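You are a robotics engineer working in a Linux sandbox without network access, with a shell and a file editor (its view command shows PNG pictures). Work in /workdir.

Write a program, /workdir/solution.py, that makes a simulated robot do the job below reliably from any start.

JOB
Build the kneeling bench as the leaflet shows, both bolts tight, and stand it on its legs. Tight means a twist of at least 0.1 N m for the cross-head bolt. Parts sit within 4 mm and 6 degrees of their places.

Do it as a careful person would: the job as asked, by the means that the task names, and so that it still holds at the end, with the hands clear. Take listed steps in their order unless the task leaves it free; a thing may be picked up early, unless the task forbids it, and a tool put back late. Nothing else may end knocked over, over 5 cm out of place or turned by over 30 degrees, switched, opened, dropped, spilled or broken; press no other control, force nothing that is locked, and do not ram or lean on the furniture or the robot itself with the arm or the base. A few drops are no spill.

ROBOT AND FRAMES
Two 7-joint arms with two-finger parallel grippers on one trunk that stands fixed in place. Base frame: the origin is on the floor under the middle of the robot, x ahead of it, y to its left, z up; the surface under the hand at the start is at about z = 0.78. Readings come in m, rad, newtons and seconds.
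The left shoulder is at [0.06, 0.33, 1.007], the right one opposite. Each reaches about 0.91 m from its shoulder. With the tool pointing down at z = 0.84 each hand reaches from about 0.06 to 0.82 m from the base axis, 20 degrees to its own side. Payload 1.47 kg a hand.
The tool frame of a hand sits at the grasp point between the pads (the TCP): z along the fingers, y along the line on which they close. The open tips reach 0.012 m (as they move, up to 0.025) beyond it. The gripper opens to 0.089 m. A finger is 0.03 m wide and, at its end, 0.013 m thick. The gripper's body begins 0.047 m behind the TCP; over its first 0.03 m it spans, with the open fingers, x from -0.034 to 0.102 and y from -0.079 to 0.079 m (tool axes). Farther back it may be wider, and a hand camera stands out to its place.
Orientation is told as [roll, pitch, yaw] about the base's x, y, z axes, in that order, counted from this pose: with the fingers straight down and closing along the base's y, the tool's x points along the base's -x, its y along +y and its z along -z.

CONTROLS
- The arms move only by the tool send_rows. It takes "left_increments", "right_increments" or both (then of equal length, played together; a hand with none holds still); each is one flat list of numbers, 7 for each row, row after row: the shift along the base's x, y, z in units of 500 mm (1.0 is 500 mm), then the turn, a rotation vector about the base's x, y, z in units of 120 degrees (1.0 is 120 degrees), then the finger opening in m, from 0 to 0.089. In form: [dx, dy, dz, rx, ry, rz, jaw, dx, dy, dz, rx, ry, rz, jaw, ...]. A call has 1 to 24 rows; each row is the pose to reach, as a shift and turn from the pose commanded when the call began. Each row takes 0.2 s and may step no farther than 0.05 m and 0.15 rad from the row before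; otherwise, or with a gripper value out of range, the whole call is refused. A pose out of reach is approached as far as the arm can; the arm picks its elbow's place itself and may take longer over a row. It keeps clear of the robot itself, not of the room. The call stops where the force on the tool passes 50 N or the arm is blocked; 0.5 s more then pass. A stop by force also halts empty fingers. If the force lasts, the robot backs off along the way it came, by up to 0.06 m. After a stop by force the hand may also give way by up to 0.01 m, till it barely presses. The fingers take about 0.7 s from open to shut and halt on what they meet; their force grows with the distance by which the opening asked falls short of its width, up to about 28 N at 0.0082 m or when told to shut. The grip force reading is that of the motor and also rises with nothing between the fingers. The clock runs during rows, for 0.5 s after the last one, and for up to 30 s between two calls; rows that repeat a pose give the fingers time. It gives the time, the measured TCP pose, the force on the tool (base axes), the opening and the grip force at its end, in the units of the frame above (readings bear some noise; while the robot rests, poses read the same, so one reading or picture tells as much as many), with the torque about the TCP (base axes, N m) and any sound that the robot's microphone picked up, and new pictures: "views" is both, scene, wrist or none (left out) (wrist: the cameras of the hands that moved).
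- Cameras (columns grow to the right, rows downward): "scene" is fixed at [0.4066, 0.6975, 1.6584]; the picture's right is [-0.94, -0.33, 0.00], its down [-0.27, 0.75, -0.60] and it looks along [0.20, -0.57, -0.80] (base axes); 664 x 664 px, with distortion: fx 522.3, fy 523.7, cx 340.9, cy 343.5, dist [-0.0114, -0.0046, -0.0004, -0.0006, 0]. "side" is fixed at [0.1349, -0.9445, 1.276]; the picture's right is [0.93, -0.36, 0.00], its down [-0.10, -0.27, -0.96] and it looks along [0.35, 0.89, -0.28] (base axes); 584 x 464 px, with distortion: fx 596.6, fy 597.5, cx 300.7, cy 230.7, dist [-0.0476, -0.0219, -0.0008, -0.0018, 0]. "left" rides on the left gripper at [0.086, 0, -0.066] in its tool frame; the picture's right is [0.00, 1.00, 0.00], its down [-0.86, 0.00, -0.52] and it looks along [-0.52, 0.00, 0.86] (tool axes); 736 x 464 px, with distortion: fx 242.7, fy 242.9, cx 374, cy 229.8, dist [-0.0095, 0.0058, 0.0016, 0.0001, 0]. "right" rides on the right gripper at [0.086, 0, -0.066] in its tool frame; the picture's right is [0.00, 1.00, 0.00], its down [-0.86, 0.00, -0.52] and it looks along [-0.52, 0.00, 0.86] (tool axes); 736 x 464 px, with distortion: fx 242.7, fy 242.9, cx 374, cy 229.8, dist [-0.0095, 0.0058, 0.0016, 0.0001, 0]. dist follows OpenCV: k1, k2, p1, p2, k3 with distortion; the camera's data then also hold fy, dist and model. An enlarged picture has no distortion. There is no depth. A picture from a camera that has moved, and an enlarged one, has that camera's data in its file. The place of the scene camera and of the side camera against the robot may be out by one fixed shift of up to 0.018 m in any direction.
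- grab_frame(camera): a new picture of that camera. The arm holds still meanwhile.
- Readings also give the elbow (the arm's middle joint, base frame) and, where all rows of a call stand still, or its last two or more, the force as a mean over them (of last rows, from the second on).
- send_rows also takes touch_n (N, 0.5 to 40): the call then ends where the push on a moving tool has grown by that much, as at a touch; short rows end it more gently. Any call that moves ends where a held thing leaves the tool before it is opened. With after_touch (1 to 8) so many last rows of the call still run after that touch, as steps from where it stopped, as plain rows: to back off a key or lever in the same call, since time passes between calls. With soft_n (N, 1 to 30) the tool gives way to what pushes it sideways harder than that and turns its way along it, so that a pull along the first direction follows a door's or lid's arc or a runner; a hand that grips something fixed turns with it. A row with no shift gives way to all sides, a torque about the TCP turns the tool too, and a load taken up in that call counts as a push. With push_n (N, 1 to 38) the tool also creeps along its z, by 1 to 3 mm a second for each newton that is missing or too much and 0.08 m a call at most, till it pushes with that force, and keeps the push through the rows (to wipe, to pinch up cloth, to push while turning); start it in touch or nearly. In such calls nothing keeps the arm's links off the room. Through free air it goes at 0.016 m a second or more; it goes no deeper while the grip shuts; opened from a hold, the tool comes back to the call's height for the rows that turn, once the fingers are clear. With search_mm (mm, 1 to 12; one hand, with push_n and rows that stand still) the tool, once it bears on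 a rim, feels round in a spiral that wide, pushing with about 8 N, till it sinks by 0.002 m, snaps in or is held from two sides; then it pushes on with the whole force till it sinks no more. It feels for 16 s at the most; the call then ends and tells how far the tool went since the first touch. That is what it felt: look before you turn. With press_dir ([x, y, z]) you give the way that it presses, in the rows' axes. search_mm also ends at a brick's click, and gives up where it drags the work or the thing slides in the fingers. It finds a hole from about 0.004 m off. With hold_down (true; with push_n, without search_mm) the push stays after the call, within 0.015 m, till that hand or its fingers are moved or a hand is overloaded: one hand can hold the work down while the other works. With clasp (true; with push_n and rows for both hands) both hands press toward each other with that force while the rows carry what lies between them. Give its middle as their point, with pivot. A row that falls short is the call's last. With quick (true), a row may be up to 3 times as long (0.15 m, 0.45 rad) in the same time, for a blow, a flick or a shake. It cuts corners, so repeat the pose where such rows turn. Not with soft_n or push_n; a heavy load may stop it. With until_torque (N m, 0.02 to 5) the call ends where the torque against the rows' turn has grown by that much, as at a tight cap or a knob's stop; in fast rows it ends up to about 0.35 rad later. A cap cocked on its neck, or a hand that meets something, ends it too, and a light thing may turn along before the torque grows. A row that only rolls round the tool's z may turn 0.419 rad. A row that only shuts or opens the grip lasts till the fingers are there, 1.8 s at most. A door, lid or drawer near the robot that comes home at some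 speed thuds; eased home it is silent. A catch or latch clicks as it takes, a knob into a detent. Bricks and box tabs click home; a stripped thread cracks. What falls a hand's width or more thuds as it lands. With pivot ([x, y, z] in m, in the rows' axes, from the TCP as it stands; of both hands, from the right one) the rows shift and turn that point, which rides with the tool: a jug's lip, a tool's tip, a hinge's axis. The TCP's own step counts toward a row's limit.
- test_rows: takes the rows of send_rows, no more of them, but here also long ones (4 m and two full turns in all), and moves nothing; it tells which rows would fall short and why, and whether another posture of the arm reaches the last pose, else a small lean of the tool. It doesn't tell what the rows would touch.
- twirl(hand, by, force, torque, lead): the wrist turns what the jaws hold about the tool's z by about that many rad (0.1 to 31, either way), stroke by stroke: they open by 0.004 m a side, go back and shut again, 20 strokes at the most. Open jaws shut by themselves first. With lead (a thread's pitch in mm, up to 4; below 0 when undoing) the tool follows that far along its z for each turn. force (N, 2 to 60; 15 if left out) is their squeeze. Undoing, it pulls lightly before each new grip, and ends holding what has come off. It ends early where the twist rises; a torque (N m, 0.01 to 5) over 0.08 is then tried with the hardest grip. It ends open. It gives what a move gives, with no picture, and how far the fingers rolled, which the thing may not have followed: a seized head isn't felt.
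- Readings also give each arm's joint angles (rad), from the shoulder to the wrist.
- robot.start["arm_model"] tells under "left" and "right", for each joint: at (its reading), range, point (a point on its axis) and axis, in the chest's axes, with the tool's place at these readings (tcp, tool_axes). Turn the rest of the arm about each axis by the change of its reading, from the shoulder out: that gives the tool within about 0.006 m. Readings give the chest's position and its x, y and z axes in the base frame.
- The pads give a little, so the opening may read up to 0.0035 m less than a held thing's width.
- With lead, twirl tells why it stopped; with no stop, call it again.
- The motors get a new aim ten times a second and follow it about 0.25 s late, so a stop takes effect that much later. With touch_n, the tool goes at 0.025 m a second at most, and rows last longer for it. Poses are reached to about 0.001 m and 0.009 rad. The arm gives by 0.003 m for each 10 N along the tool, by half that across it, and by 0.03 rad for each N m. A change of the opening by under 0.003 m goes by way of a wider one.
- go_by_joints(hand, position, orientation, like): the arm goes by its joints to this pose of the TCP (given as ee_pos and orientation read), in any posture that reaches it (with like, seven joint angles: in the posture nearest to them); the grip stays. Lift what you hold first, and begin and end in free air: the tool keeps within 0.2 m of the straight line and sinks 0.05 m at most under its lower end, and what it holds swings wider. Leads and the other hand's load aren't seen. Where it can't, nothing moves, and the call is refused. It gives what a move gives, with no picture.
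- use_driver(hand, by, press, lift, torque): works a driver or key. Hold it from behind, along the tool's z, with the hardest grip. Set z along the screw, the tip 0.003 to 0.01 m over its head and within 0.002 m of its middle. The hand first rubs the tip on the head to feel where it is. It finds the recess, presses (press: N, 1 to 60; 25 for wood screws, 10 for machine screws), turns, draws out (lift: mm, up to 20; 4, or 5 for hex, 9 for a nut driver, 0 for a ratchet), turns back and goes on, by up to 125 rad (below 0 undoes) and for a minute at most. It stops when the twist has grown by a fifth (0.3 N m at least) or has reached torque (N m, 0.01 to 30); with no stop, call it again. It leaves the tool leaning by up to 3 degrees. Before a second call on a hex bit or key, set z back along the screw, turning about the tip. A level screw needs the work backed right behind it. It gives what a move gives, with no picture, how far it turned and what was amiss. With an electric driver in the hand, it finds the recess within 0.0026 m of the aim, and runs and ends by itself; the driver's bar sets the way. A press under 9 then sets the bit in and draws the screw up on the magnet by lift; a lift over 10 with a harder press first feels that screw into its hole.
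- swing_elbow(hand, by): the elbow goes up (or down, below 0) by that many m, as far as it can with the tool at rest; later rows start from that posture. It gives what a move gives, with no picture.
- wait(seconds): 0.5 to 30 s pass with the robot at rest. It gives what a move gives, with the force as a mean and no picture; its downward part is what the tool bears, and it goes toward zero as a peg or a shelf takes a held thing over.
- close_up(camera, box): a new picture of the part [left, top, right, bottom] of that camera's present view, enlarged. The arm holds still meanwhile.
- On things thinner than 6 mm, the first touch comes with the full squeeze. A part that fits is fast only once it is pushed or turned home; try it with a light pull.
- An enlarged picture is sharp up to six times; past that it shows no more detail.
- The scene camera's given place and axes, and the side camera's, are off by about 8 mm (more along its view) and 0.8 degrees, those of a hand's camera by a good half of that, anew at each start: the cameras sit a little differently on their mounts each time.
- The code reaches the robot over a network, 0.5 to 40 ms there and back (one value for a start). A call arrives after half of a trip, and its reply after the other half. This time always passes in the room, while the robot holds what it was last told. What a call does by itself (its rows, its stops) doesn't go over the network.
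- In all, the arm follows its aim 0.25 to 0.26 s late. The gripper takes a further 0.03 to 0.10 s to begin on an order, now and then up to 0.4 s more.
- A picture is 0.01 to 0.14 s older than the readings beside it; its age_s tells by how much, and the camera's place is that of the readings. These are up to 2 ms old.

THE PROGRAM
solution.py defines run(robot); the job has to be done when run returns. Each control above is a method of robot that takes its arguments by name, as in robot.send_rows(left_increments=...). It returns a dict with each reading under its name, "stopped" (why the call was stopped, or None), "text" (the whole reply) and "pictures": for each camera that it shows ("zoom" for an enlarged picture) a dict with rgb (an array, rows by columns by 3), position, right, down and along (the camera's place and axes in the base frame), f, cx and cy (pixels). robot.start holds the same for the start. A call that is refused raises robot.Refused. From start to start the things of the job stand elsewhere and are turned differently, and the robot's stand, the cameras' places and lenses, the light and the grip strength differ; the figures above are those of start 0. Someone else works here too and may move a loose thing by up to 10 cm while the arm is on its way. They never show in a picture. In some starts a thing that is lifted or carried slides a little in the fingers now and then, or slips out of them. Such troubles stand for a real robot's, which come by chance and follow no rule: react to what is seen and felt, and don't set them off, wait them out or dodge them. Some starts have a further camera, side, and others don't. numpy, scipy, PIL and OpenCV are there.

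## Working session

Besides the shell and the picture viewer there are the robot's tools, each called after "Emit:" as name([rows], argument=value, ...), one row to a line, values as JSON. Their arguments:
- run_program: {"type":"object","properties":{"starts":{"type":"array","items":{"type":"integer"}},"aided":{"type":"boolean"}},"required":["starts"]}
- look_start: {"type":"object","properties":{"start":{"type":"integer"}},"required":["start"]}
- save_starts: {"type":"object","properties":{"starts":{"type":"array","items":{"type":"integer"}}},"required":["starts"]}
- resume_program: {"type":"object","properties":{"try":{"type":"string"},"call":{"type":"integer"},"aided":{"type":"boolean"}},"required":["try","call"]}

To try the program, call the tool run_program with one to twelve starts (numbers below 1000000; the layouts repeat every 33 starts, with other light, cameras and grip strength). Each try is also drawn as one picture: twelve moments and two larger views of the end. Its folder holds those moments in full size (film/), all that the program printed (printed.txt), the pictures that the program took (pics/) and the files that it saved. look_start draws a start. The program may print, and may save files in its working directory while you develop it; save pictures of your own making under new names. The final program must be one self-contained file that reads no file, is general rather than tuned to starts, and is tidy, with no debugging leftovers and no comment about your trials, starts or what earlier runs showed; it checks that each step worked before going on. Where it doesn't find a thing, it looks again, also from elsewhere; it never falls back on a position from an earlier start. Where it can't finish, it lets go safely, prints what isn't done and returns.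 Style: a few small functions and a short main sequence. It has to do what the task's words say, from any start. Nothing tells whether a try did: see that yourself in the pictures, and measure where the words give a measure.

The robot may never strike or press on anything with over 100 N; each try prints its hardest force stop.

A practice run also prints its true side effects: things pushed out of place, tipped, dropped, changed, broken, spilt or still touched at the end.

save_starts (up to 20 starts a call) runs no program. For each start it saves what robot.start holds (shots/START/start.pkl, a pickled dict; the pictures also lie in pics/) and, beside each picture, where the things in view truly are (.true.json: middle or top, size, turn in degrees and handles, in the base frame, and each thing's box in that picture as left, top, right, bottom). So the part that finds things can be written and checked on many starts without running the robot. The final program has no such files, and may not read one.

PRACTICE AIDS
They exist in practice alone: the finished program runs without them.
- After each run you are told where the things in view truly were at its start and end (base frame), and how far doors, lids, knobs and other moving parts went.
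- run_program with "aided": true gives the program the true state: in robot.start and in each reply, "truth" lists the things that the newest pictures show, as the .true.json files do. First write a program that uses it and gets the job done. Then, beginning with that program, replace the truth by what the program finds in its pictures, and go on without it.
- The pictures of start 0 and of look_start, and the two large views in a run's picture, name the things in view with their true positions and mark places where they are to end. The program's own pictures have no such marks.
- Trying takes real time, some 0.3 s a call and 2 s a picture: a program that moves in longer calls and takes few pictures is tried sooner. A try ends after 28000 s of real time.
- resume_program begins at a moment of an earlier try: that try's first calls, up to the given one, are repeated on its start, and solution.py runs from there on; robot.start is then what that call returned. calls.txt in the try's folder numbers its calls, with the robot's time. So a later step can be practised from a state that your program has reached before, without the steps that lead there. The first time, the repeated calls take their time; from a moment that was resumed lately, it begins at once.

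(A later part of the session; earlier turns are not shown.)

```bash
cd /workdir; wc -l src/*.py; ls runs | tail -20; cat exp_hole.py
```

```text
  133 src/a_geometry.py
  146 src/b_parts.py
  258 src/c_robot.py
  130 src/d_plan.py
  232 src/e_fit.py
  301 src/f_sight.py
  631 src/g_steps.py
   78 src/h_main.py
 1909 total
054_start22
054_start23
054_start24
054_start25
054_start26
054_start27
054_start28
054_start29
054_start30
054_start31
056_start41
056_start42
056_start43
056_start44
056_start47
056_start48
057_start41
057_start42
057_start44
057_start48
import sys; sys.path.insert(0,"/workdir")
import watch, core, hooks, spy, builtins
from spy import *
from spy import run
watch.LIMIT[:]=[2,900]
hooks.use_quick_start()
def over_hole(rig,hand,home):
    driver=rig.one(DRIVER)
    hole = home @ (0.064 * UP)
    hand.shift(UP*(hole[2]+.02-driver.lead[2]))
    core.sight_held(hand)
    core.feel(hand, hole + 0.016 * unit(at_height(hole - rig.one(POWER_DRIVER).pose.p, 0)), 0.026)
    hand.shift(at_height(hole - driver.lead, 0))
    seen = core.agreed(core.sight_tip(hand, hole), find_hole, hole, 0.25)
    log('SEEN',None if seen is None else (seen-hole)*1000)
    return Pose(at_height(hole if seen is None else seen, DRIVER_TIP), home.R)
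def trial(hand,home,off,how):
    d=hand.held; depth=lambda: round((home.p[2]+.064-d.lead[2])*1000,1)
    b=home+(off+UP*.067)
    hand.move(b@d.local.inv,.05,d.lead); hand.settle(b@d.local.inv,b.p); hand.look(); e=err(d)
    t1=hand.shift(-UP*.0105,.015,touch_n=3.5); d1=depth(); m1=hand.read('moment')
    if how=='push': hand.shift(-UP*(.045-d1/1000),.025,touch_n=5)
    elif how=='soft': hand.follow([hand.pose]*8,push_n=3,press_dir=[0,0,-1.],soft_n=1)
    elif how=='circle':
        P=hand.pose; hand.follow([P+.002*min(1,(k+1)/4,(13-k)/2)*np.array([np.cos(k*.9),np.sin(k*.9),0]) for k in range(14)],push_n=2.5,press_dir=[0,0,-1.])
    d2=depth(); m2=hand.read('moment'); hand.look()
    log('TRIAL',how,'off',(off*1000).round(1),e,'|',t1,d1,m1,'|',d2,m2,'aside',((d.lead-b.p)*1000)[:2].round(1),err(d))
    builtins.print(how[0],f'{length(off)*1000:.0f}:{d1:.0f}>{d2:.0f}',end=' ')
    hand.shift(UP*(d2/1000+.004),.05)
def experiment(rig):
    driver=rig.one(DRIVER)
    def spots():
        c=[flat(rig.front@[x,y,0]*[1,1,0]+UP*TABLE,rig.front.x@Y*0+yaw)@DRIVER.rests[0] for x in (.1,.2,.3,.45) for y in (-.14,-.22,-.3) for yaw in (0,1.57,3.14,-1.57)]
        c+=[rig.seat.pose@flat([x,0,0],yaw)@DRIVER.rests[0] for x,yaw in((.1,np.pi),(-.1,0))]
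        return sorted(c,key=lambda p:crowding(rig,driver,p+UP*.01))
    tilted=lambda p:Pose(p.p+UP*.003,p.R).turned(p.y*-.95,p.p+UP*.003)
    S=[p for p in spots()[:14] if crowding(rig,driver,p+UP*.01)<np.inf and choose(rig,driver,LYING_DRIVER_GRIPS,.06,upright_ways(driver,rig.driver_home,.09),source=p).hand]
    plan=core.pick(rig,driver,lambda:choose(rig,driver,DRIVER_GRIPS[:2],.085),.075,.085); hand=plan.hand
    home=over_hole(rig,hand,plan.ways[0][0]); builtins.print('upright',end=' ')
    way=[hand.pose.y,-hand.pose.y,hand.pose.x,-hand.pose.x,unit(hand.pose.x+hand.pose.y)][hooks.START%5]; way=unit(at_height(way,0))
    for k in (0,2,3,4): trial(hand,home,way*k/1000,'push')
    hand.shift(UP*.03)
    plan=choose(rig,driver,None,0,[[q,q+UP*.04] for p in S for q in driver.alike(tilted(p))[::2]])
    if plan.hand is None: builtins.print('no spot'); raise watch.Abort()
    goal=plan.ways[1][0]; travel(hand,(goal+UP*.04)@driver.local.inv); hand.shift(-UP*.04,.025,touch_n=3); hand.grip(.07); driver.put(driver.pose); hand.shift(UP*.12)
    core.locate(rig,driver); home=rig.driver_home
    plan=core.pick(rig,driver,lambda:choose(rig,driver,LYING_DRIVER_GRIPS,.06,upright_ways(driver,home,.09)),.06,.04)
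    hand,home=plan.hand,plan.ways[1][0]; builtins.print('| flat lean %.2f'%np.arccos(-(home@driver.local.inv).z[2]),end=' ')
    travel(hand,(home+UP*.09)@driver.local.inv)
    home=over_hole(rig,hand,home); a=unit(at_height(hand.pose.z,0)); b=hand.pose.y*[1,1,0]
    for off in (0*a,.002*a,-.002*a,.002*b,-.002*b): trial(hand,home,off,'push')
    for how in ('soft','circle'):
        home=over_hole(rig,hand,home)
        for off in (0*a,.003*a,-.003*b): trial(hand,home,off,how)
    raise watch.Abort()
core.STEPS=(core.STEPS[0],('experiment',experiment))
```

```bash
cd /workdir; cat src/g_steps.py
```

```text
# ---------------------------------------------------------------- picking up and putting in

def approach(rig, part, plan_for, rise):
    """Bring the best hand over a part, looking again until the part is where it was thought to be."""
    confirmed = False
    for _ in range(5):
        plan = plan_for()
        if plan.hand is None:
            part.lost = not part.carrier
            raise Trouble(f"no hand can get at the {part.kind.name}")
        if plan.hand is part.carrier:
            return plan
        expected, tool = plan.ways[0][0], plan.ways[0][0] @ plan.grip.pose
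        part.put(expected, part.carrier)
        plan.hand.jaw = plan.grip.jaw
        travel(plan.hand, tool + way_up(tool) * rise)
        above = plan.hand.pose
        if part.fitted or confirmed:
            return plan
        sight(plan.hand, part)
        if part.pose.near(expected, 0.008) and plan.hand.pose.near(above, 0.002):
            return plan
        confirmed = length(part.pose.p - expected.p) < 0.005 and part.pose.z @ expected.z > 0.99
    raise Trouble(f"the {part.kind.name} does not stay in its place")


def close_on(hand, part, grip):
    """Go down to a grip and shut the fingers, which centre the part between them."""
    goal, hand.wide = part.pose @ grip.pose, grip.jaw
    up = way_up(goal)
    hand.settle(goal + up * (up @ (hand.pose.p - goal.p)))
    if hand.move(goal + up * 0.002, 0.025, touch_n=6):
        raise Trouble(f"the fingers met something above the {part.kind.name}")
    hand.settle(goal)
    hand.grip(0)
    if not -0.004 < hand.opening - grip.width < 0.003:
        part.lost = True
        raise Trouble(f"the fingers did not close on the {part.kind.name}")
    error, part.source = goal.p - hand.pose.p, part.pose
    part.put(hand.pose @ grip.pose.inv + (error - (error @ goal.y) * goal.y), hand)


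def pick(rig, part, plan_for, rise, lift):
    plan = approach(rig, part, plan_for, rise)
    if part.fitted:
        raise Trouble(f"the {part.kind.name} is in the bench already")
    if not part.carrier:
        close_on(plan.hand, part, plan.grip)
        plan.hand.shift(UP * lift, 0.05)
    sight_held(plan.hand)
    return plan


def bring(hand, place):
    """Carry the held part to a place in the seat's frame, and check both the seat and the hold once more there."""
    seat = hand.rig.seat
    travel(hand, seat.pose @ place @ hand.held.local.inv)
    if not seat_stays(hand):
        inspect(hand)
        travel(hand, seat.pose @ place @ hand.held.local.inv)
    sight_held(hand)


def feel(hand, spot, lift):
    """Touch a spot with the held part's lead, which tells how far down that is, and lift it again."""
    part = hand.held
    hand.shift(at_height(spot - part.lead, 0))
    if not hand.shift(UP * (spot[2] - 0.02 - part.lead[2]), 0.025, touch_n=3):
        raise Trouble(f"the {part.kind.name} does not meet what is under it")
    part.put(part.pose + UP * (spot[2] - part.lead[2]), hand)
    hand.shift(UP * lift)


def insert(hand, goal, way, depth, offsets, force, firm):
    """Feel the held part into an opening that begins so deep before a goal; on the rim, try a little aside."""
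    part, lead = hand.held, hand.held.kind.lead
    to_go = lambda: (goal @ lead - part.lead) @ way
    if hand.move((goal + -way * (depth + 0.003)) @ part.local.inv, 0.025, part.lead, touch_n=2 * force):
        raise Trouble(f"the {part.kind.name} met something early")
    for offset in offsets:
        before = goal + (offset - way * (depth + 0.003))
        hand.settle(before @ part.local.inv, before @ lead)
        hand.shift(way * (to_go() - depth + 0.0075), 0.015, touch_n=force)
        if to_go() < depth - 0.0045:
            hand.shift(way * (to_go() + 0.001), 0.025, touch_n=firm)
            if to_go() < max(0.004, 0.15 * depth):
                return
        hand.shift(way * (to_go() - depth - 0.003))
    raise Trouble(f"the {part.kind.name} does not go in")


def let_go(hand, pose, carrier, retreat):
    """Open the fingers on a part that now rests in a pose, and draw them away."""
    part = hand.held
    hand.grip(hand.wide)
    part.put(pose, carrier)
    hand.shift(retreat)


def put_back(hand):
    """Return the held part to the place from which it was taken."""
    part = hand.held
    if part.kind is DRIVER:
        return put_driver_back(hand.rig)
    travel(hand, (part.source + UP * 0.025) @ part.local.inv)
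    hand.shift(-UP * 0.035, 0.025, touch_n=3)
    let_go(hand, part.source, None, UP * 0.06)


def relay(rig, part, grips, spots, plan_from):
    """Set a part down on the seat, at the spot from which it can best be taken anew."""
    seat = rig.seat
    plan_to = lambda spot: choose(rig, part, grips, 0.06, upright_ways(part, seat.pose @ spot, 0.05))

    def cost(spot):
        total = crowding(rig, part, seat.pose @ spot + UP * 0.012)
        for plan in (plan_to, lambda spot: plan_from(seat.pose @ spot)):
            total += plan(spot).cost if total < np.inf else 0
        return total

    spot = min(spots, key=cost)
    plan = pick(rig, part, lambda: plan_to(spot), 0.06, 0.03)
    hand, spot = plan.hand, seat.pose.inv @ plan.ways[1][0]
    bring(hand, spot + UP * 0.025)
    hand.move((seat.pose @ spot + -UP * 0.006) @ part.local.inv, 0.025, touch_n=3)
    let_go(hand, seat.pose @ spot, None, -0.05 * hand.pose.z)


def around(a, b, count):
    """Offsets in steps of two vectors, nearest first."""
    steps = sorted(itertools.product(range(-3, 4), repeat=2), key=lambda step: np.hypot(step[0], 1.1 * step[1]))
    return [i * a + j * b for i, j in steps[:1] + steps[:count]]


def moves(rig, kind, places, plan_for):
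    """Parts of a kind with their places on the seat, one pair after the other until all are fitted."""
    for _ in range(6):
        parts = [part for part in rig.all(kind) if not part.fitted]
        free = [place for place in places if all(length(place - part.local.p) > 0.03 for part in rig.fitted(kind))]
        if not parts:
            return
        cost = {(i, j): min(plan_for(part, place).cost, 1e3) for i, part in enumerate(parts) for j, place in enumerate(free)}
        pairs = min((list(enumerate(order)) for order in itertools.permutations(range(len(free)), len(parts))),
                    key=lambda pairs: sum(map(cost.get, pairs)))
        i, j = min(pairs, key=lambda pair: (not parts[pair[0]].carrier, parts[pair[0]].pose.z[2] > 0.9, cost[pair]))
        yield parts[i], free[j]
    raise Trouble(f"a {kind.name} does not stay in its place")


# ---------------------------------------------------------------- the legs

def corner_grip(side, yaw, lean):
    """A slanting grip over one of the leg's top corners, which also suits a leg that stands on its side."""
    tool = tool_down((0, 0.065 * side, 0.165 - 0.009 * side), yaw, -side * np.sign(yaw) * lean)
    return Grip(tool + 0.03 * tool.z, 8 * lean ** 2, 0.018, 0.04)


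ACROSS = (np.pi / 2, -np.pi / 2)
LEG_GRIPS = ([pinch(UP * depth, yaw, lean, 0.018, 0.04) for yaw in ACROSS
              for depth, lean in ((0.117, 0), (0.12, 0.15), (0.124, 0.3), (0.12, -0.15), (0.124, -0.3), (0.13, 0.45))]
             + [corner_grip(side, yaw, lean) for side in (-1, 1) for yaw in ACROSS for lean in (0.65, 0.8, 0.95)])
MORTISE_GRIPS = [pinch(-0.005 * UP, yaw, way * np.pi / 4, 0.022, 0.029, -way * FINGER_HALF,
                       Pose(0.011 * UP, turn(Y * face))) for face in ACROSS for yaw in ACROSS for way in (-1, 1)]


def take_deeper(hand, plan):
    """If the held leg has slid far, stand it on the seat and move the barely opened fingers down to their grip."""
    leg = hand.held
    if (leg.pose @ plan.grip.pose).p[2] < hand.pose.p[2] - 0.012:
        hand.shift(-UP * 0.04, 0.025, touch_n=2)
        leg.put(flat(leg.pose.p, heading(leg.pose.x)))
        hand.grip(0.025)
        close_on(hand, leg, plan.grip)
        hand.shift(UP * 0.031, 0.05)
        sight_held(hand)


def lower_leg(hand, goal):
    """Feel one corner of the tipped leg into its slot, draw it to the slot's end and let the other corner follow."""
    leg, tip, beside = hand.held, goal.x * 0.09, 0.015 * np.sign((hand.shoulder - goal.p) @ goal.x) * goal.x
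    tipped = (goal + (0.005 * UP - 0.01 * goal.y)).turned(-tip, goal @ LEG.lead)
    hand.move((tipped + (beside + UP * 0.035)) @ leg.local.inv, 0.06, leg.lead)
    feel(hand, at_height(leg.lead, SEAT_TOP), 0.005)
    insert(hand, tipped, -UP, 0.007, [k * 0.0006 * goal.x for k in (0, 1, -1, 0, 2, -2, 3, -3)], 3.5, 5)
    entered = hand.pose
    hand.shift(0.022 * goal.y, 0.015, touch_n=1.5)
    if hand.pose.near(entered, 0.009):
        hand.move(entered + 0.013 * goal.y, 0.015, touch_n=2.5)
    if not hand.move(leg.pose.turned(tip, leg.lead) @ leg.local.inv, 0.025, leg.lead, touch_n=3.5):
        hand.shift(UP * (goal.p[2] - leg.pose.p[2]), 0.015, touch_n=3.5)
    sight_held(hand)
    if leg.lead[2] > SEAT_TOP - 0.002:
        raise Trouble("the leg has slid up in the fingers instead of going into its slot")
    hand.grip(0.025)


def set_legs(rig):
    """Both legs go into their slots with the tall edge away from the robot; one that lies flat is first set on edge."""
    seat = rig.seat
    plan_for = lambda leg, slot, source=None: choose(rig, leg, LEG_GRIPS, 0.075,
                                                     upright_ways(leg, seat.pose @ Pose(slot), 0.075), source=source)
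    on_edge = [flat([x, 0, 0.065], yaw) @ Pose(R=turn(X * side)) @ Pose(-0.08 * UP)
               for x in (-0.05, 0.05) for yaw in np.arange(8) * np.pi / 4 for side in ACROSS]
    for leg, slot in moves(rig, LEG, SLOTS, plan_for):
        if plan_for(leg, slot).hand is None:
            relay(rig, leg, MORTISE_GRIPS, on_edge, lambda source: plan_for(leg, slot, source))
        plan = pick(rig, leg, lambda: plan_for(leg, slot), 0.075, 0.031)
        hand = plan.hand
        bring(hand, Pose(slot + UP * 0.042))
        take_deeper(hand, plan)
        lower_leg(hand, seat.pose @ Pose(slot))
        let_go(hand, seat.pose @ Pose(slot), seat, UP * 0.075)
        inspect(hand, LEG)


# ---------------------------------------------------------------- the locking bar

def bar_grips(offsets, sides, leans):
    grips = [pinch(np.array([offset, 0, -0.0055]), side, lean, 0.036, 0.046)
             for offset in offsets for side in sides for lean in leans]
    return [grip._replace(cost=grip.cost + 30 * abs(grip.pose.p[0] - offsets[0])) for grip in grips]


TAIL_GRIPS = bar_grips([-0.1], [np.pi], [-0.18])


def slide_bar(hand, end, along):
    """Push the held bar along its mortise, with a new start wherever it rubs."""
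    for _ in range(4):
        if not hand.move(hand.rig.seat.pose @ in_mortise(end, along) @ hand.held.local.inv, 0.025, touch_n=2.5):
            return


def leave_bar(hand, end):
    seat = hand.rig.seat
    let_go(hand, seat.pose @ bar_rests(end, -end * (seat.pose.inv @ hand.held.pose.p)[0]), seat, UP * 0.06)
    inspect(hand, BAR)


def thread_bar(hand, end, touching):
    """Feel the held bar's nose into the mortise that it is about to touch."""
    entered = hand.rig.seat.pose @ in_mortise(end, touching + 0.014)
    sight_held(hand)
    insert(hand, entered, entered.x, 0.014, around(0.003 * UP, 0.003 * entered.y, 5), 2.5, 2.5)


def lay_flat(rig, bar):
    """Tip a bar that stands on its edge so far that it sinks onto its face as the fingers draw away."""
    grips = [pinch(np.array([along, 0, 0.004]), yaw, lean, 0.018, 0.03, frame=Pose(R=ON_EDGE.T))
             for along in (0, 0.04, -0.04) for yaw in (0, np.pi) for lean in (0, 0.3, -0.3)]
    tipped = lambda: [[(pose + UP * 0.003).turned(side * 0.6 * pose.x, pose.p)]
                      for pose in bar.alike(bar.pose) for side in (-1, 1)]
    plan = approach(rig, bar, lambda: choose(rig, bar, grips, 0.06, tipped()), 0.06)
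    close_on(plan.hand, bar, plan.grip)
    plan.hand.move(plan.ways[1][0] @ plan.grip.pose)
    let_go(plan.hand, bar.pose, None, -0.06 * plan.hand.pose.z)
    locate(rig, bar)


def start_bar(rig):
    """Push the bar through the first leg; if no hand can do that at once, lay it across the seat first."""
    seat, bar = rig.seat, rig.one(BAR)
    if abs(bar.pose.z[2]) < 0.5:
        return lay_flat(rig, bar)

    def plan_for(source=None):
        lanes = [[seat.pose @ in_mortise(end, along) for along in np.linspace(FIRST_LEG - 0.02, THROUGH, 6)] for end in (-1, 1)]
        return choose(rig, bar, TAIL_GRIPS, 0.06, [lane for lane in lanes if crowding(rig, bar, lane[0]) < np.inf],
                      source=source)

    if plan_for().cost > (1e3 if bar.carrier else 8):
        relay(rig, bar, bar_grips((0, -0.04, -0.08, -0.11, -0.135), (0, np.pi), (0, 0.2, -0.2, 0.35)),
              [flat([0, y, 0.009], yaw) for y in (0.025, 0.045) for yaw in (0.85, 1.0, 1.15, np.pi / 2, -1.0)], plan_for)
    plan = pick(rig, bar, plan_for, 0.06, 0.025)
    hand, end = plan.hand, np.sign((seat.pose.inv @ plan.ways[1][0]).p[0])
    travel(hand, plan.ways[1][0] @ bar.local.inv)
    thread_bar(hand, end, FIRST_LEG)
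    slide_bar(hand, end, THROUGH)
    leave_bar(hand, end)


def draw_bar(rig):
    """One stroke that brings the threaded bar nearer to its place, by a grip between the legs where there is room."""
    seat, bar = rig.seat, rig.one(BAR)
    if bar.local.p[0] * bar.local.x[0] > 0.01:
        bar.put(bar.alike(bar.pose)[1], seat)
    end = -np.sign(bar.local.x[0])
    along = -end * bar.local.p[0]
    goal = min(along + 0.118, 0.0 if along > THROUGH - 0.005 else SECOND_LEG - 0.01)
    middle = -(along + goal) / 2
    grips = bar_grips([middle + 0.026], [np.pi], [0]) + bar_grips([middle - 0.026], [0], [0])
    if along < THROUGH - 0.04:
        goal, grips = THROUGH, TAIL_GRIPS
    plan = approach(rig, bar, lambda: choose(rig, bar, grips, 0.06, [[seat.pose @ in_mortise(end, goal)]]), 0.06)
    hand = plan.hand
    close_on(hand, bar, plan.grip)
    hand.settle(seat.pose @ in_mortise(end, along) @ bar.local.inv)
    if along < SECOND_LEG + 0.004 < goal:
        slide_bar(hand, end, SECOND_LEG - 0.008)
        thread_bar(hand, end, SECOND_LEG)
    slide_bar(hand, end, goal)
    if goal == 0 and length(bar.pose.p - seat.pose @ in_mortise(end, goal).p) < 0.004:
        hand.settle(seat.pose @ bar_rests(end, goal) @ bar.local.inv + UP * 0.0005)
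    leave_bar(hand, end)


def fit_bar(rig):
    """The bar goes through both legs until its holes lie over the inserts."""
    bar = rig.one(BAR)
    for _ in range(8):
        holes = np.sort(bar.local @ BAR_HOLES, axis=0) - INSERTS
        if rig.fitted(BOLT) or (bar.fitted and np.abs(holes[:, 0]).max() < 0.0012 and np.abs(holes[:, 1]).max() < 0.002):
            return
        (draw_bar if bar.fitted else start_bar)(rig)
    raise Trouble("the bar's holes do not come over the inserts")


# ---------------------------------------------------------------- the bolts

def lying_grips(height, below, leans, width, jaw):
    """Grips for a round thing that lies flat: the fingers slant toward its tip, with one corner just below its axis."""
< truncated lines 324-333 >
...039, 0.046, aside, Pose(-0.0195 * UP, turn(-Y * 1.5)))
                       for yaw in ACROSS for lean, aside in ((0, 0), (0, 0.011), (0, -0.011), (0.4, -0.012), (-0.4, 0.012))])
DRIVER_GRIPS = [pinch(UP * 0.13, 0, lean, 0.028, 0.044, -0.028 * lean)
                for lean in (0, 0.15, 0.3, 0.45, -0.3, -0.45, -0.6, -0.7)]
LYING_DRIVER_GRIPS = [grip for height in (0.13, 0.165) for grip in lying_grips(height, 0.009, (0.3, 0.6, 0.9), 0.028, 0.038)]
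TWIST = 0.2


def plan_bolt(rig, bolt, hole, source=None):
    """How to take a bolt to its hole; a slanting grip ends short, and the bolt slides down the rest of the way."""
    grips = BOLT_GRIPS if (source or bolt.pose).z[2] > 0.9 else LYING_BOLT_GRIPS
    for short in (0, 0.013, 0.018, 0.022):
        plan = choose(rig, bolt, grips, 0.05, upright_ways(bolt, rig.seat.pose @ Pose(hole + UP * short), 0.05), source=source)
        if plan.hand:
            break
    return plan


def drop_in(hand, place):
    """Feel the held bolt into a hole of the bar, as far as the fingers stay above the bar, and let it slide down."""
    bolt, seat = hand.held, hand.rig.seat
    mouth = seat.pose @ at_height(place.p, BAR_TOP)
    seen, match = find_hole(hand.look(mouth, 0.03), mouth, 0.003, 0.005)
    goal = seat.pose @ place + (seen - mouth) * (match > 0.8)
    lowest = corners_of(placed(gripper_boxes(hand.wide), goal @ bolt.local.inv))[:, 2].min()
    goal += UP * np.clip(mouth[2] + 0.0015 - lowest, 0, mouth[2] - 0.006 - (goal @ BOLT.lead)[2])
    offsets = around(0.0018 * cross(hand.pose.y, UP), 0.001 * hand.pose.y, 13)
    insert(hand, goal, -UP, mouth[2] - (goal @ BOLT.lead)[2], offsets, 2.5, 4)
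    let_go(hand, seat.pose @ place.at_height(BOLT_LOOSE), seat, UP * 0.05)


def set_bolts(rig):
    """Both bolts go through the bar's holes onto the inserts; one that lies awkwardly is first laid on the seat."""
    seat = rig.seat
    holes = [at_height(hole, BOLT_LOOSE) for hole in rig.one(BAR).local @ BAR_HOLES]
    spots = [flat([0, y, 0], yaw) @ BOLT.rests[1] + 0.02 * flat(yaw=yaw).x for y in (0.052, -0.052) for yaw in (0, np.pi)]
    for bolt, hole in moves(rig, BOLT, holes, functools.partial(plan_bolt, rig)):
        if plan_bolt(rig, bolt, hole).hand is None:
            relay(rig, bolt, STRAY_BOLT_GRIPS, spots, functools.partial(plan_bolt, rig, bolt, hole))
        plan = pick(rig, bolt, lambda: plan_bolt(rig, bolt, hole), 0.05, 0.03)
        hand, place = plan.hand, seat.pose.inv @ plan.ways[1][0]
        bring(hand, place.at_height(BOLT_LOOSE + 0.04))
        drop_in(hand, place)
        inspect(hand, BOLT)


def rolling(start, goal, spin, pivot):
    """Poses that roll the tool about a pivot; a tool that only rolls about itself may take longer steps."""
    poses = glide(start, goal, 0.25, spin, pivot)
    only_rolls = all(length(a.p - b.p) < 0.0008 and length(a.z - b.z) < 0.01 for a, b in zip(poses, poses[1:]))
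    return poses[::-2][::-1] if only_rolls else poses


def in_recess(driver, bolt):
    miss = driver.lead - bolt.pose.p
    return abs(miss[2] + RECESS) < 0.002 and length(miss[:2]) < 0.0045


def centre_on(hand, bolt):
    """Share the error by which the recess has drawn the tip aside between the driver's slant and the bolt's place."""
    driver, grip = hand.held, hand.pose.p
    miss, arm = at_height(driver.lead - bolt.pose.p, 0), driver.lead - grip
    driver.put(driver.pose.turned(cross(miss / 2, arm) / (arm @ arm), grip), hand)
    bolt.put(bolt.pose + miss / 2, bolt.carrier)
    return miss


def turn_driver(hand, bolt, angle, wait, press, **options):
    """Press the held driver on a bolt, giving way to its recess once it is in, and turn it clockwise."""
    driver = hand.held
    start = hand.pose + (centre_on(hand, bolt) if in_recess(driver, bolt) else at_height(bolt.pose.p - driver.lead, 0))
    poses = rolling(start, start.turned(-UP * angle, bolt.pose.p), -angle, bolt.pose.p)
    return hand.follow([start] * wait + poses + poses[-1:], push_n=press, press_dir=list(-UP), **options)


def draw_tight(hand, bolt):
    """Turn on in small steps until the twist is reached, then ease back so that the tip comes free; true if it was."""
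    twist = lambda: (hand.read("moment") + cross(hand.pose.p - hand.held.pose.p, hand.read("force")))[2]
    for _ in range(8):
        if twist() < TWIST:
            turn_driver(hand, bolt, 0.07, 2, 12)
    tight = twist() >= TWIST
    for _ in range(6):
        if twist() > 0.05:
            turn_driver(hand, bolt, -0.04, 2, 12)
    return tight


def has_slid(driver):
    """Whether the driver has slid so far down in the fingers that it needs a new grip."""
    return driver.carrier is not None and length(driver.local.p) > 0.171


def screw(hand, bolt, yaw):
    """Half turns with the driver, for as long as its tip finds the recess; true once the twist is reached."""
    driver, sighted, misses = hand.held, bolt.pose.p, 0
    for _ in range(5 + round(2 * (bolt.local.p[2] - BOLT_TIGHT) / PITCH)):
        above = flat(bolt.pose.p + UP * 0.005, yaw) @ driver.local.inv
        hand.follow(rolling(hand.pose, above, hand.spin_to(above), driver.lead))
        hand.settle(above, above @ driver.local.p)
        for angle, wait in ((0.8, 4), (np.pi - 0.8, 1)):
            resists = turn_driver(hand, bolt, angle, wait, 8, until_torque=0.12)
            if driver.lead[2] < bolt.pose.p[2] - RECESS - 0.002 or length((driver.lead - sighted)[:2]) > 0.005:
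                return False
            if resists and draw_tight(hand, bolt):
                return True
        misses = 0 if in_recess(driver, bolt) else misses + 1
        if not misses:
            centre_on(hand, bolt)
            head = np.clip(driver.lead[2] + RECESS, SEAT_TOP + BOLT_TIGHT, bolt.pose.p[2])
            bolt.put(bolt.pose.at_height(head), bolt.carrier)
        if misses > 1 or length((bolt.pose.p - sighted)[:2]) > 0.003:
            break
        hand.shift(UP * (bolt.pose.p[2] + 0.005 - driver.lead[2]), 0.06)
    return False


def aim_at(hand, bolt, offset):
    """Look closely at the held driver's tip and at a bolt's head."""
    hand.shift(bolt.pose.p + UP * 0.025 - hand.held.lead)
    head = agreed(sight_tip(hand, bolt.pose.p), find_head, bolt.pose.p, 0.4)
    if head is None:
        raise Trouble("the bolt's head is not to be seen")
    bolt.put(Pose(head + offset, bolt.pose.R), bolt.carrier)


def drive(hand, bolt):
    """Drive a bolt until the twist is felt with its head down on the bar, or at least some way."""
    rig, driver, yaw, height = hand.rig, hand.held, heading(hand.held.pose.x), bolt.pose.p[2]
    feel_bar = lambda: feel(hand, rig.seat.pose @ [0.7 * bolt.local.p[0], 0, BAR_TOP], 0.03)
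    for offset in around(0.002 * unit(at_height(hand.pose.x, 0)), 0.0018 * hand.pose.y, 5):
        feel_bar()
        if has_slid(driver):
            return
        aim_at(hand, bolt, offset)
        twisted, pressing = screw(hand, bolt, yaw), hand.pose
        hand.shift(UP * (bolt.pose.p[2] + 0.02 - driver.lead[2]), 0.05)
        if twisted:
            feel_bar()
            if -0.004 < (pressing @ driver.local.p)[2] - SEAT_TOP - BAR_TOP < 0.003:
                return rig.tight.append(bolt)
        if bolt.pose.p[2] < height - 0.001:
            return
        bring(hand, rig.seat.pose.inv @ flat(bolt.pose.p + UP * 0.03, yaw))
    raise Trouble("a bolt does not draw tight")


def put_driver_back(rig):
    driver = rig.one(DRIVER)
    grips = lambda: DRIVER_GRIPS if driver.pose.z[2] > 0.9 else LYING_DRIVER_GRIPS
    plan = pick(rig, driver, lambda: choose(rig, driver, grips(), 0.06, upright_ways(driver, rig.driver_home, 0.09)), 0.06, 0.04)
    hand, home = plan.hand, plan.ways[1][0]
    travel(hand, (home + UP * 0.09) @ driver.local.inv)
    sight_held(hand)
    hole = home @ (0.064 * UP)
    feel(hand, hole + 0.016 * unit(at_height(hole - rig.one(POWER_DRIVER).pose.p, 0)), 0.026)
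    hand.shift(at_height(hole - driver.lead, 0))
    seen = agreed(sight_tip(hand, hole), find_hole, hole, 0.25)  # a hand that leans far does not see the hole
    rig.driver_home = home = Pose(at_height(hole if seen is None else seen, DRIVER_TIP), home.R)
    insert(hand, home, -UP, 0.064, around(0.002 * X, 0.002 * Y, 13), 3.5, 5)
    let_go(hand, home, None, UP * 0.075)
    sight(hand, driver)


def tighten(rig):
    """The hand driver draws both bolts tight and goes back into its block."""
    driver = rig.one(DRIVER)
    over = lambda bolt: [[pose @ flat(yaw=-k * np.pi / 4) for k in range(5)] for pose in driver.alike(flat(bolt.pose.p))]
    at_home = lambda: not driver.carrier and length(driver.middle - rig.driver_home @ DRIVER.boxes[0][0]) < 0.015

    def plan_for():
        plan = choose(rig, driver, DRIVER_GRIPS, 0.085, *map(over, loose))
        return plan if plan.hand else choose(rig, driver, DRIVER_GRIPS, 0.085, over(loose[0]))

    for _ in range(14):
        loose = [bolt for bolt in rig.all(BOLT) if bolt not in rig.tight]
        loose.sort(key=lambda bolt: -length(bolt.pose.p - rig.driver_home.p))
        if not at_home() and not (loose and driver.carrier and not has_slid(driver) and plan_for().hand):
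            put_driver_back(rig)
        elif loose:
            plan = pick(rig, driver, plan_for, 0.075, 0.085)
            bring(plan.hand, rig.seat.pose.inv @ plan.ways[1][0] + UP * 0.03)
            drive(plan.hand, loose[0])
        else:
            return
    raise Trouble("the driver does not stay in the fingers or in its block")


# ---------------------------------------------------------------- turning the bench over

BAR_ROLL_GRIPS = [pinch(UP * 0.0035, yaw, lean, 0.036, 0.058) for yaw in (0, np.pi) for lean in (0, 0.2, -0.2)]
EDGE_ROLL_GRIPS = [pinch(-UP * depth, yaw, lean, 0.02, 0.042, frame=Pose([0, -0.08, -0.01], turn(X * np.pi / 2)))
                   ._replace(cost=3 * lean ** 2) for yaw in (0, np.pi)
                   for depth, lean in ((0.056, 0), (0.05, 0.25), (0.05, -0.25), (0.044, 0.5), (0.044, -0.5))]


def can_follow(hand, poses):
    sparse = [poses[round(k)] for k in np.linspace(0, len(poses) - 1, 24)]
    return "every row is in reach" in hand.rig.robot.test_rows(**hand.rows(sparse))["text"]


def roll_angle(seat):
    return np.arctan2(-seat.pose.y[2], seat.pose.z[2])


def ground(seat):
    """The place on the table over which the bench is centred."""
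    return flat(at_height((seat.pose @ rolled(roll_angle(seat)).inv).p, TABLE), heading(seat.pose.x))


def roll_poses(seat, shift, yaw, end):
    """The seat's poses as it rolls on to an angle, just clear of the table; the place shifts and turns early on."""
    early = np.clip(np.linspace(0, 4, 29), 0, 1)
    angles = np.interp(np.arange(29), [4 * (length(shift) > 0), 28], [roll_angle(seat), end])
    return [ground(seat) @ flat(share * shift, share * yaw) @ rolled(angle, 0.007) for share, angle in zip(early, angles)]


def roll_options(rig, end, grips, back):
    """Ways to roll the bench on to an angle that touch nothing: cost, hand, grip and where it goes."""
    bench, others = rig.riders(rig.seat), rig.boxes(rig.seat)[1:]
    for along, across, yaw in itertools.product((0, 0.04, -0.04, 0.07), (0, -0.02, -0.04, 0.02), (0, 0.15, -0.15)):
        shift = np.array([along, across, 0])
        poses = roll_poses(rig.seat, shift, yaw, end)[::4]
        free = gaps(np.concatenate([placed(bench, pose) for pose in poses[1:]]), others)
        if free.min() < 0.004:
            continue
        for hand, grip in itertools.product(rig.hands, grips):
            tool = [pose @ grip.pose for pose in poses]
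            tool += [tool[0] + UP * 0.08, tool[-1] @ Pose(-UP * back)]
            reach = min(hand.spare_reach(pose) for pose in tool)
            room = gaps(np.concatenate([hand.boxes(pose, 0.05) for pose in tool]), others)
            if reach > 0.005 and room.min() > 0.004:
                cost = grip.cost + (0.03 / reach) ** 2 + np.sum((0.01 / free) ** 2) + (hand.roll(tool[0]) / 2.3) ** 4
                yield cost + 12 * length(shift) + 100 * max(across, 0) + 5 * abs(yaw), hand, grip, shift, yaw


def way_out(hand, pose, back):
    """Poses that draw the open fingers back off the bench, and then up while they swing to point down."""
    free = pose @ Pose(-UP * back)
    return glide(pose, free, 0.05) + glide(free, hand.drawn_in(tool_down(at_height(free.p, TRAVEL), tool_yaw(free))), 0.12)


def plan_roll(rig, end, grips, back):
    """The best untried way to roll the bench that the arm can follow; its ways are the seat's pose and where it goes."""
    for hand in rig.hands:
        park(hand)
        hand.raise_elbow()
    for cost, hand, grip, shift, yaw in sorted(roll_options(rig, end, grips, back), key=first)[:120]:
        hand.jaw = grip.jaw
        tool = [pose @ grip.pose for pose in roll_poses(rig.seat, shift, yaw, end)]
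        if any(tool[-1].near(pose, 0.01) for pose in hand.tried):
            continue
        if can_follow(hand, route(hand, tool[0] + UP * 0.08) + tool + way_out(hand, tool[-1], back + 0.01)):
            return Plan(cost, hand, grip, [[rig.seat.pose], (shift, yaw)])
    for hand in rig.hands:
        hand.tried.clear()
    raise Trouble("no hand can turn the bench")


def carry_over(hand, poses):
    """Take the held bench through some poses; where the arm cannot go on, bring it back the way it came."""
    try:
        hand.follow(poses)
    except Trouble:
        if hand.opening > 0.004:
            hand.follow(poses[np.argmax([pose.z @ hand.pose.z for pose in poses])::-1])
        raise


def roll_bench(rig, end, short, grips, back):
    """Lift the bench a little, roll it almost to its next resting angle, set it down and look at it."""
    seat = rig.seat
    _, hand, grip, (_, (shift, yaw)) = approach(rig, seat, lambda: plan_roll(rig, end - short, grips, back), 0.08)
    path, rests = roll_poses(seat, shift, yaw, end - short), ground(seat) @ flat(shift, yaw) @ rolled(end)
    hand.tried.append(path[-1] @ grip.pose)
    if not can_follow(hand, [pose @ grip.pose for pose in path] + [hand.tried[-1] + -UP * 0.015]):
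        raise Trouble("the arm cannot follow the bench")
    close_on(hand, seat, grip)
    hand.settle(path[0] @ seat.local.inv)
    carry_over(hand, [pose @ seat.local.inv for pose in path[1:]])
    hand.shift(-UP * 0.03, 0.02, touch_n=6)
    hand.grip(hand.wide)
    seat.put(rests)
    hand.follow(way_out(hand, hand.pose, back))
    views = look_down(rig, seat.middle)
    if refit(rig, views, seat, level_motions(0.025, 0.08), 11) < SURE:
        locate(rig, seat, views)


def stand_up(rig):
    """Two quarter turns toward the robot: by the bar onto its side, then by the seat's edge onto its legs."""
    for _ in range(5):
        if rig.seat.pose.z[2] > 0.5:
            roll_bench(rig, ON_SIDE, 0.05, BAR_ROLL_GRIPS, 0.04)
        elif rig.seat.pose.z[2] > -0.5:
            roll_bench(rig, STANDING, 0.015, EDGE_ROLL_GRIPS, 0.065)
        else:
            return
    raise Trouble("the bench does not stay on its legs")
```

```bash
cd /workdir; sed -n 320,336p src/g_steps.py; cat src/h_main.py; for s in 41 42 44 48; do echo == $s; cat runs/057_start$s/printed.txt | head; tail -25 runs/057_start$s/log.txt | cut -c1-220; done
```

```text
# ---------------------------------------------------------------- the bolts

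def lying_grips(height, below, leans, width, jaw):
    """Grips for a round thing that lies flat: the fingers slant toward its tip, with one corner just below its axis."""
    return [pinch(-below * UP, yaw, way * lean, width, jaw, -way * FINGER_HALF, Pose(UP * height, turn(-Y * np.pi / 2)))
            for lean in leans for yaw, way in ((np.pi, 1), (0, -1))]


BOLT_GRIPS = [pinch(-0.0075 * UP, 0, lean, 0.011, 0.024, -0.018 * lean) for lean in (0, 0.15, 0.3, 0.45)]
LYING_BOLT_GRIPS = lying_grips(-0.0025, 0.0037, (0.57, 0.78, 1.0), 0.011, 0.018)
STRAY_BOLT_GRIPS = (lying_grips(-0.0025, 0.0037, (-0.6, -0.3, 0.3), 0.011, 0.018)
                    + lying_grips(-0.033, 0.0017, (-0.6, -0.3, 0.3, 0.6), 0.006, 0.012)
                    + lying_grips(-0.02, 0.0025, (-0.3, 0.01, 0.3), 0.006, 0.012)
                    + [pinch(-0.0022 * UP, yaw, lean, 0.039, 0.046, aside, Pose(-0.0195 * UP, turn(-Y * 1.5)))
                       for yaw in ACROSS for lean, aside in ((0, 0), (0, 0.011), (0, -0.011), (0.4, -0.012), (-0.4, 0.012))])
DRIVER_GRIPS = [pinch(UP * 0.13, 0, lean, 0.028, 0.044, -0.028 * lean)
                for lean in (0, 0.15, 0.3, 0.45, -0.3, -0.45, -0.6, -0.7)]


# ---------------------------------------------------------------- the job

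def get_ready(rig):
    if rig.driver_home is None:
        del rig.parts[1:]
        find_seat(rig)
        survey(rig)


def back_away(hand, keep=True):
    """Get a hand clear of the work; a part that it cannot keep is set down, and is then to be looked for."""
    rig, part = hand.rig, hand.held
    gripped = part and hand.opening > 0.004
    if gripped and keep and not part.lost and part.kind is not SEAT and not (part.kind is BAR and belongs(rig, part)):
        return
    if part:
        if gripped:
            with contextlib.suppress(Trouble):
                hand.shift(-UP * 0.12, 0.025, touch_n=3)
        part.put(part.pose)
        part.lost = True
    if part or hand.pose.p[2] < TRAVEL:
        hand.grip(max(hand.jaw, hand.wide))
        with contextlib.suppress(Trouble):
            hand.move(hand.drawn_in(hand.pose @ Pose(-0.06 * UP), 0.005), 0.025, touch_n=10)


def recover(rig):
    """After a mishap: get the hands clear, and see anew where things are."""
    for hand in rig.hands:
        back_away(hand)
    if rig.driver_home is None:
        return
    for part in rig.parts:
        if part.lost:
            locate(rig, part)
    if len(rig.tight) == 2:
        return
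    for hand in rig.hands:
        if hand.held and hand.held.kind in (BAR, DRIVER):
            with contextlib.suppress(Trouble):
                put_back(hand)
    if not any(hand.held for hand in rig.hands):
        hand = min(rig.hands, key=lambda hand: length(rig.seat.middle - hand.shoulder))
        inspect(hand, next((kind for kind in (BOLT, BAR) if rig.fitted(kind)), LEG))


def finish(rig):
    for hand in rig.hands:
        back_away(hand, keep=False)
    for hand in rig.hands:
        park(hand)


STEPS = (("finding the parts", get_ready), ("setting the legs", set_legs), ("fitting the locking bar", fit_bar),
         ("putting the bolts in", set_bolts), ("tightening the bolts", tighten), ("standing the bench up", stand_up))


def run(robot):
    rig, done = Rig(robot), 0
    for attempt in range(10):
        try:
            if attempt:
                recover(rig)
            for done, (_, step) in enumerate(STEPS):
                step(rig)
            print("The bench is built, its bolts are tight and it stands on its legs.")
            break
        except Exception as trouble:
            print(f"Trouble with {STEPS[done][0]}: {trouble}")
    else:
        print("Not done:", ", ".join(name for name, _ in STEPS[done:]))
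    try:
        finish(rig)
    except Exception as trouble:
        print(f"The hands are not back at rest: {trouble}")
== 41
upright p 0:7>44 p 2:8>45 p 3:8>45 p 4:5>45 Trouble with experiment: the left arm stopped: stopped in row 11 (left hand): the held thing left the tool; the commanded pose is 
#5 locate driver moved 83.9 err [ 0.5 -0.   0.4] yaw 111.6/-163.0 tilt 87.9/87 q [0.6, 0.51] max 0
Trouble with experiment: no hand can get at the driver
FAIL Abort() ['print_']
sim 119 real 196
  File "/workdir/core.py", line 1899, in run
    step(rig)
    ~~~~^^^^^
  File "solution.py", line 38, in experiment
    plan=core.pick(rig,driver,lambda:choose(rig,driver,DRIVER_GRIPS[:2],.085),.075,.085); hand=plan.hand
  File "/workdir/core.py", line 1246, in pick
    plan = approach(rig, part, plan_for, rise)
  File "/workdir/core.py", line 1212, in approach
    raise Trouble(f"no hand can get at the {part.kind.name}")
core.Trouble: no hand can get at the driver

During handling of the above exception, another exception occurred:

Traceback (most recent call last):
  File "/workdir/spy.py", line 64, in run
    try: core.run(SPY); log('END')
         ~~~~~~~~^^^^^
  File "/workdir/core.py", line 1903, in run
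    print(f"Trouble with {STEPS[done][0]}: {trouble}")
    ~~~~~^^^^^^^^^^^^^^^^^^^^^^^^^^^^^^^^^^^^^^^^^^^^^
  File "/workdir/watch.py", line 55, in print_
    if TROUBLES[0]>=LIMIT[0] or time.time()-T0>LIMIT[1]: raise Abort()
                                                         ^^^^^^^^^^^^^
watch.Abort

== 42
upright p 0:7>46 p 2:7>45 p 3:9>44 p 4:7>45 #5 locate driver moved 94.7 err [ 0.9 -0.1  0.4] yaw -164.5/101.0 tilt 87.9/87 q [0.59, 0.53] max 
Trouble with experiment: the fingers did not close on the driver
#7 locate driver moved 0.4 err [ 0.7 -0.2  0.4] yaw -164.0/101.0 tilt 87.9/87 q [0.63, 0.63] max 0
Trouble with experiment: no hand can get at the driver
FAIL Abort() ['print_']
sim 130 real 223
  File "/workdir/core.py", line 1899, in run
    step(rig)
    ~~~~^^^^^
  File "solution.py", line 38, in experiment
    plan=core.pick(rig,driver,lambda:choose(rig,driver,DRIVER_GRIPS[:2],.085),.075,.085); hand=plan.hand
  File "/workdir/core.py", line 1246, in pick
    plan = approach(rig, part, plan_for, rise)
  File "/workdir/core.py", line 1212, in approach
    raise Trouble(f"no hand can get at the {part.kind.name}")
core.Trouble: no hand can get at the driver

During handling of the above exception, another exception occurred:

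Traceback (most recent call last):
  File "/workdir/spy.py", line 64, in run
    try: core.run(SPY); log('END')
         ~~~~~~~~^^^^^
  File "/workdir/core.py", line 1903, in run
    print(f"Trouble with {STEPS[done][0]}: {trouble}")
    ~~~~~^^^^^^^^^^^^^^^^^^^^^^^^^^^^^^^^^^^^^^^^^^^^^
  File "/workdir/watch.py", line 55, in print_
    if TROUBLES[0]>=LIMIT[0] or time.time()-T0>LIMIT[1]: raise Abort()
                                                         ^^^^^^^^^^^^^
watch.Abort

== 44
upright p 0:7>46 p 2:8>44 p 3:8>45 p 4:6>5 #5 locate driver moved 98.4 err [0.7 1.3 0.4] yaw 161.4/-103.0 tilt 87.9/87 q [0.58, 0.54] max 0.6
Trouble with experiment: the fingers did not close on the driver
#7 locate driver moved 1.3 err [1.  1.5 0.4] yaw 161.9/-103.0 tilt 87.9/87 q [0.62, 0.63] max 0.63
Trouble with experiment: no hand can get at the driver
FAIL Abort() ['print_']
sim 127 real 217
  File "/workdir/core.py", line 1899, in run
    step(rig)
    ~~~~^^^^^
  File "solution.py", line 38, in experiment
    plan=core.pick(rig,driver,lambda:choose(rig,driver,DRIVER_GRIPS[:2],.085),.075,.085); hand=plan.hand
  File "/workdir/core.py", line 1246, in pick
    plan = approach(rig, part, plan_for, rise)
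  File "/workdir/core.py", line 1212, in approach
    raise Trouble(f"no hand can get at the {part.kind.name}")
core.Trouble: no hand can get at the driver

During handling of the above exception, another exception occurred:

Traceback (most recent call last):
  File "/workdir/spy.py", line 64, in run
    try: core.run(SPY); log('END')
         ~~~~~~~~^^^^^
  File "/workdir/core.py", line 1903, in run
    print(f"Trouble with {STEPS[done][0]}: {trouble}")
    ~~~~~^^^^^^^^^^^^^^^^^^^^^^^^^^^^^^^^^^^^^^^^^^^^^
  File "/workdir/watch.py", line 55, in print_
    if TROUBLES[0]>=LIMIT[0] or time.time()-T0>LIMIT[1]: raise Abort()
                                                         ^^^^^^^^^^^^^
watch.Abort

== 48
upright p 0:6>46 p 2:8>46 p 3:7>45 p 4:5>46 #5 locate driver moved 84.5 err [ 0.1 -0.4  0.4] yaw 104.3/-166.0 tilt 87.9/88 q [0.64, 0.62] max 
Trouble with experiment: the fingers did not close on the driver
#7 locate driver moved 1.4 err [ 0.1 -1.8  0.4] yaw 104.0/-166.0 tilt 87.9/88 q [0.61, 0.58] max 0
Trouble with experiment: no hand can get at the driver
FAIL Abort() ['print_']
sim 146 real 244
  File "/workdir/core.py", line 1899, in run
    step(rig)
    ~~~~^^^^^
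  File "solution.py", line 38, in experiment
    plan=core.pick(rig,driver,lambda:choose(rig,driver,DRIVER_GRIPS[:2],.085),.075,.085); hand=plan.hand
  File "/workdir/core.py", line 1246, in pick
    plan = approach(rig, part, plan_for, rise)
  File "/workdir/core.py", line 1212, in approach
    raise Trouble(f"no hand can get at the {part.kind.name}")
core.Trouble: no hand can get at the driver

During handling of the above exception, another exception occurred:

Traceback (most recent call last):
  File "/workdir/spy.py", line 64, in run
    try: core.run(SPY); log('END')
         ~~~~~~~~^^^^^
  File "/workdir/core.py", line 1903, in run
    print(f"Trouble with {STEPS[done][0]}: {trouble}")
    ~~~~~^^^^^^^^^^^^^^^^^^^^^^^^^^^^^^^^^^^^^^^^^^^^^
  File "/workdir/watch.py", line 55, in print_
    if TROUBLES[0]>=LIMIT[0] or time.time()-T0>LIMIT[1]: raise Abort()
                                                         ^^^^^^^^^^^^^
watch.Abort
```

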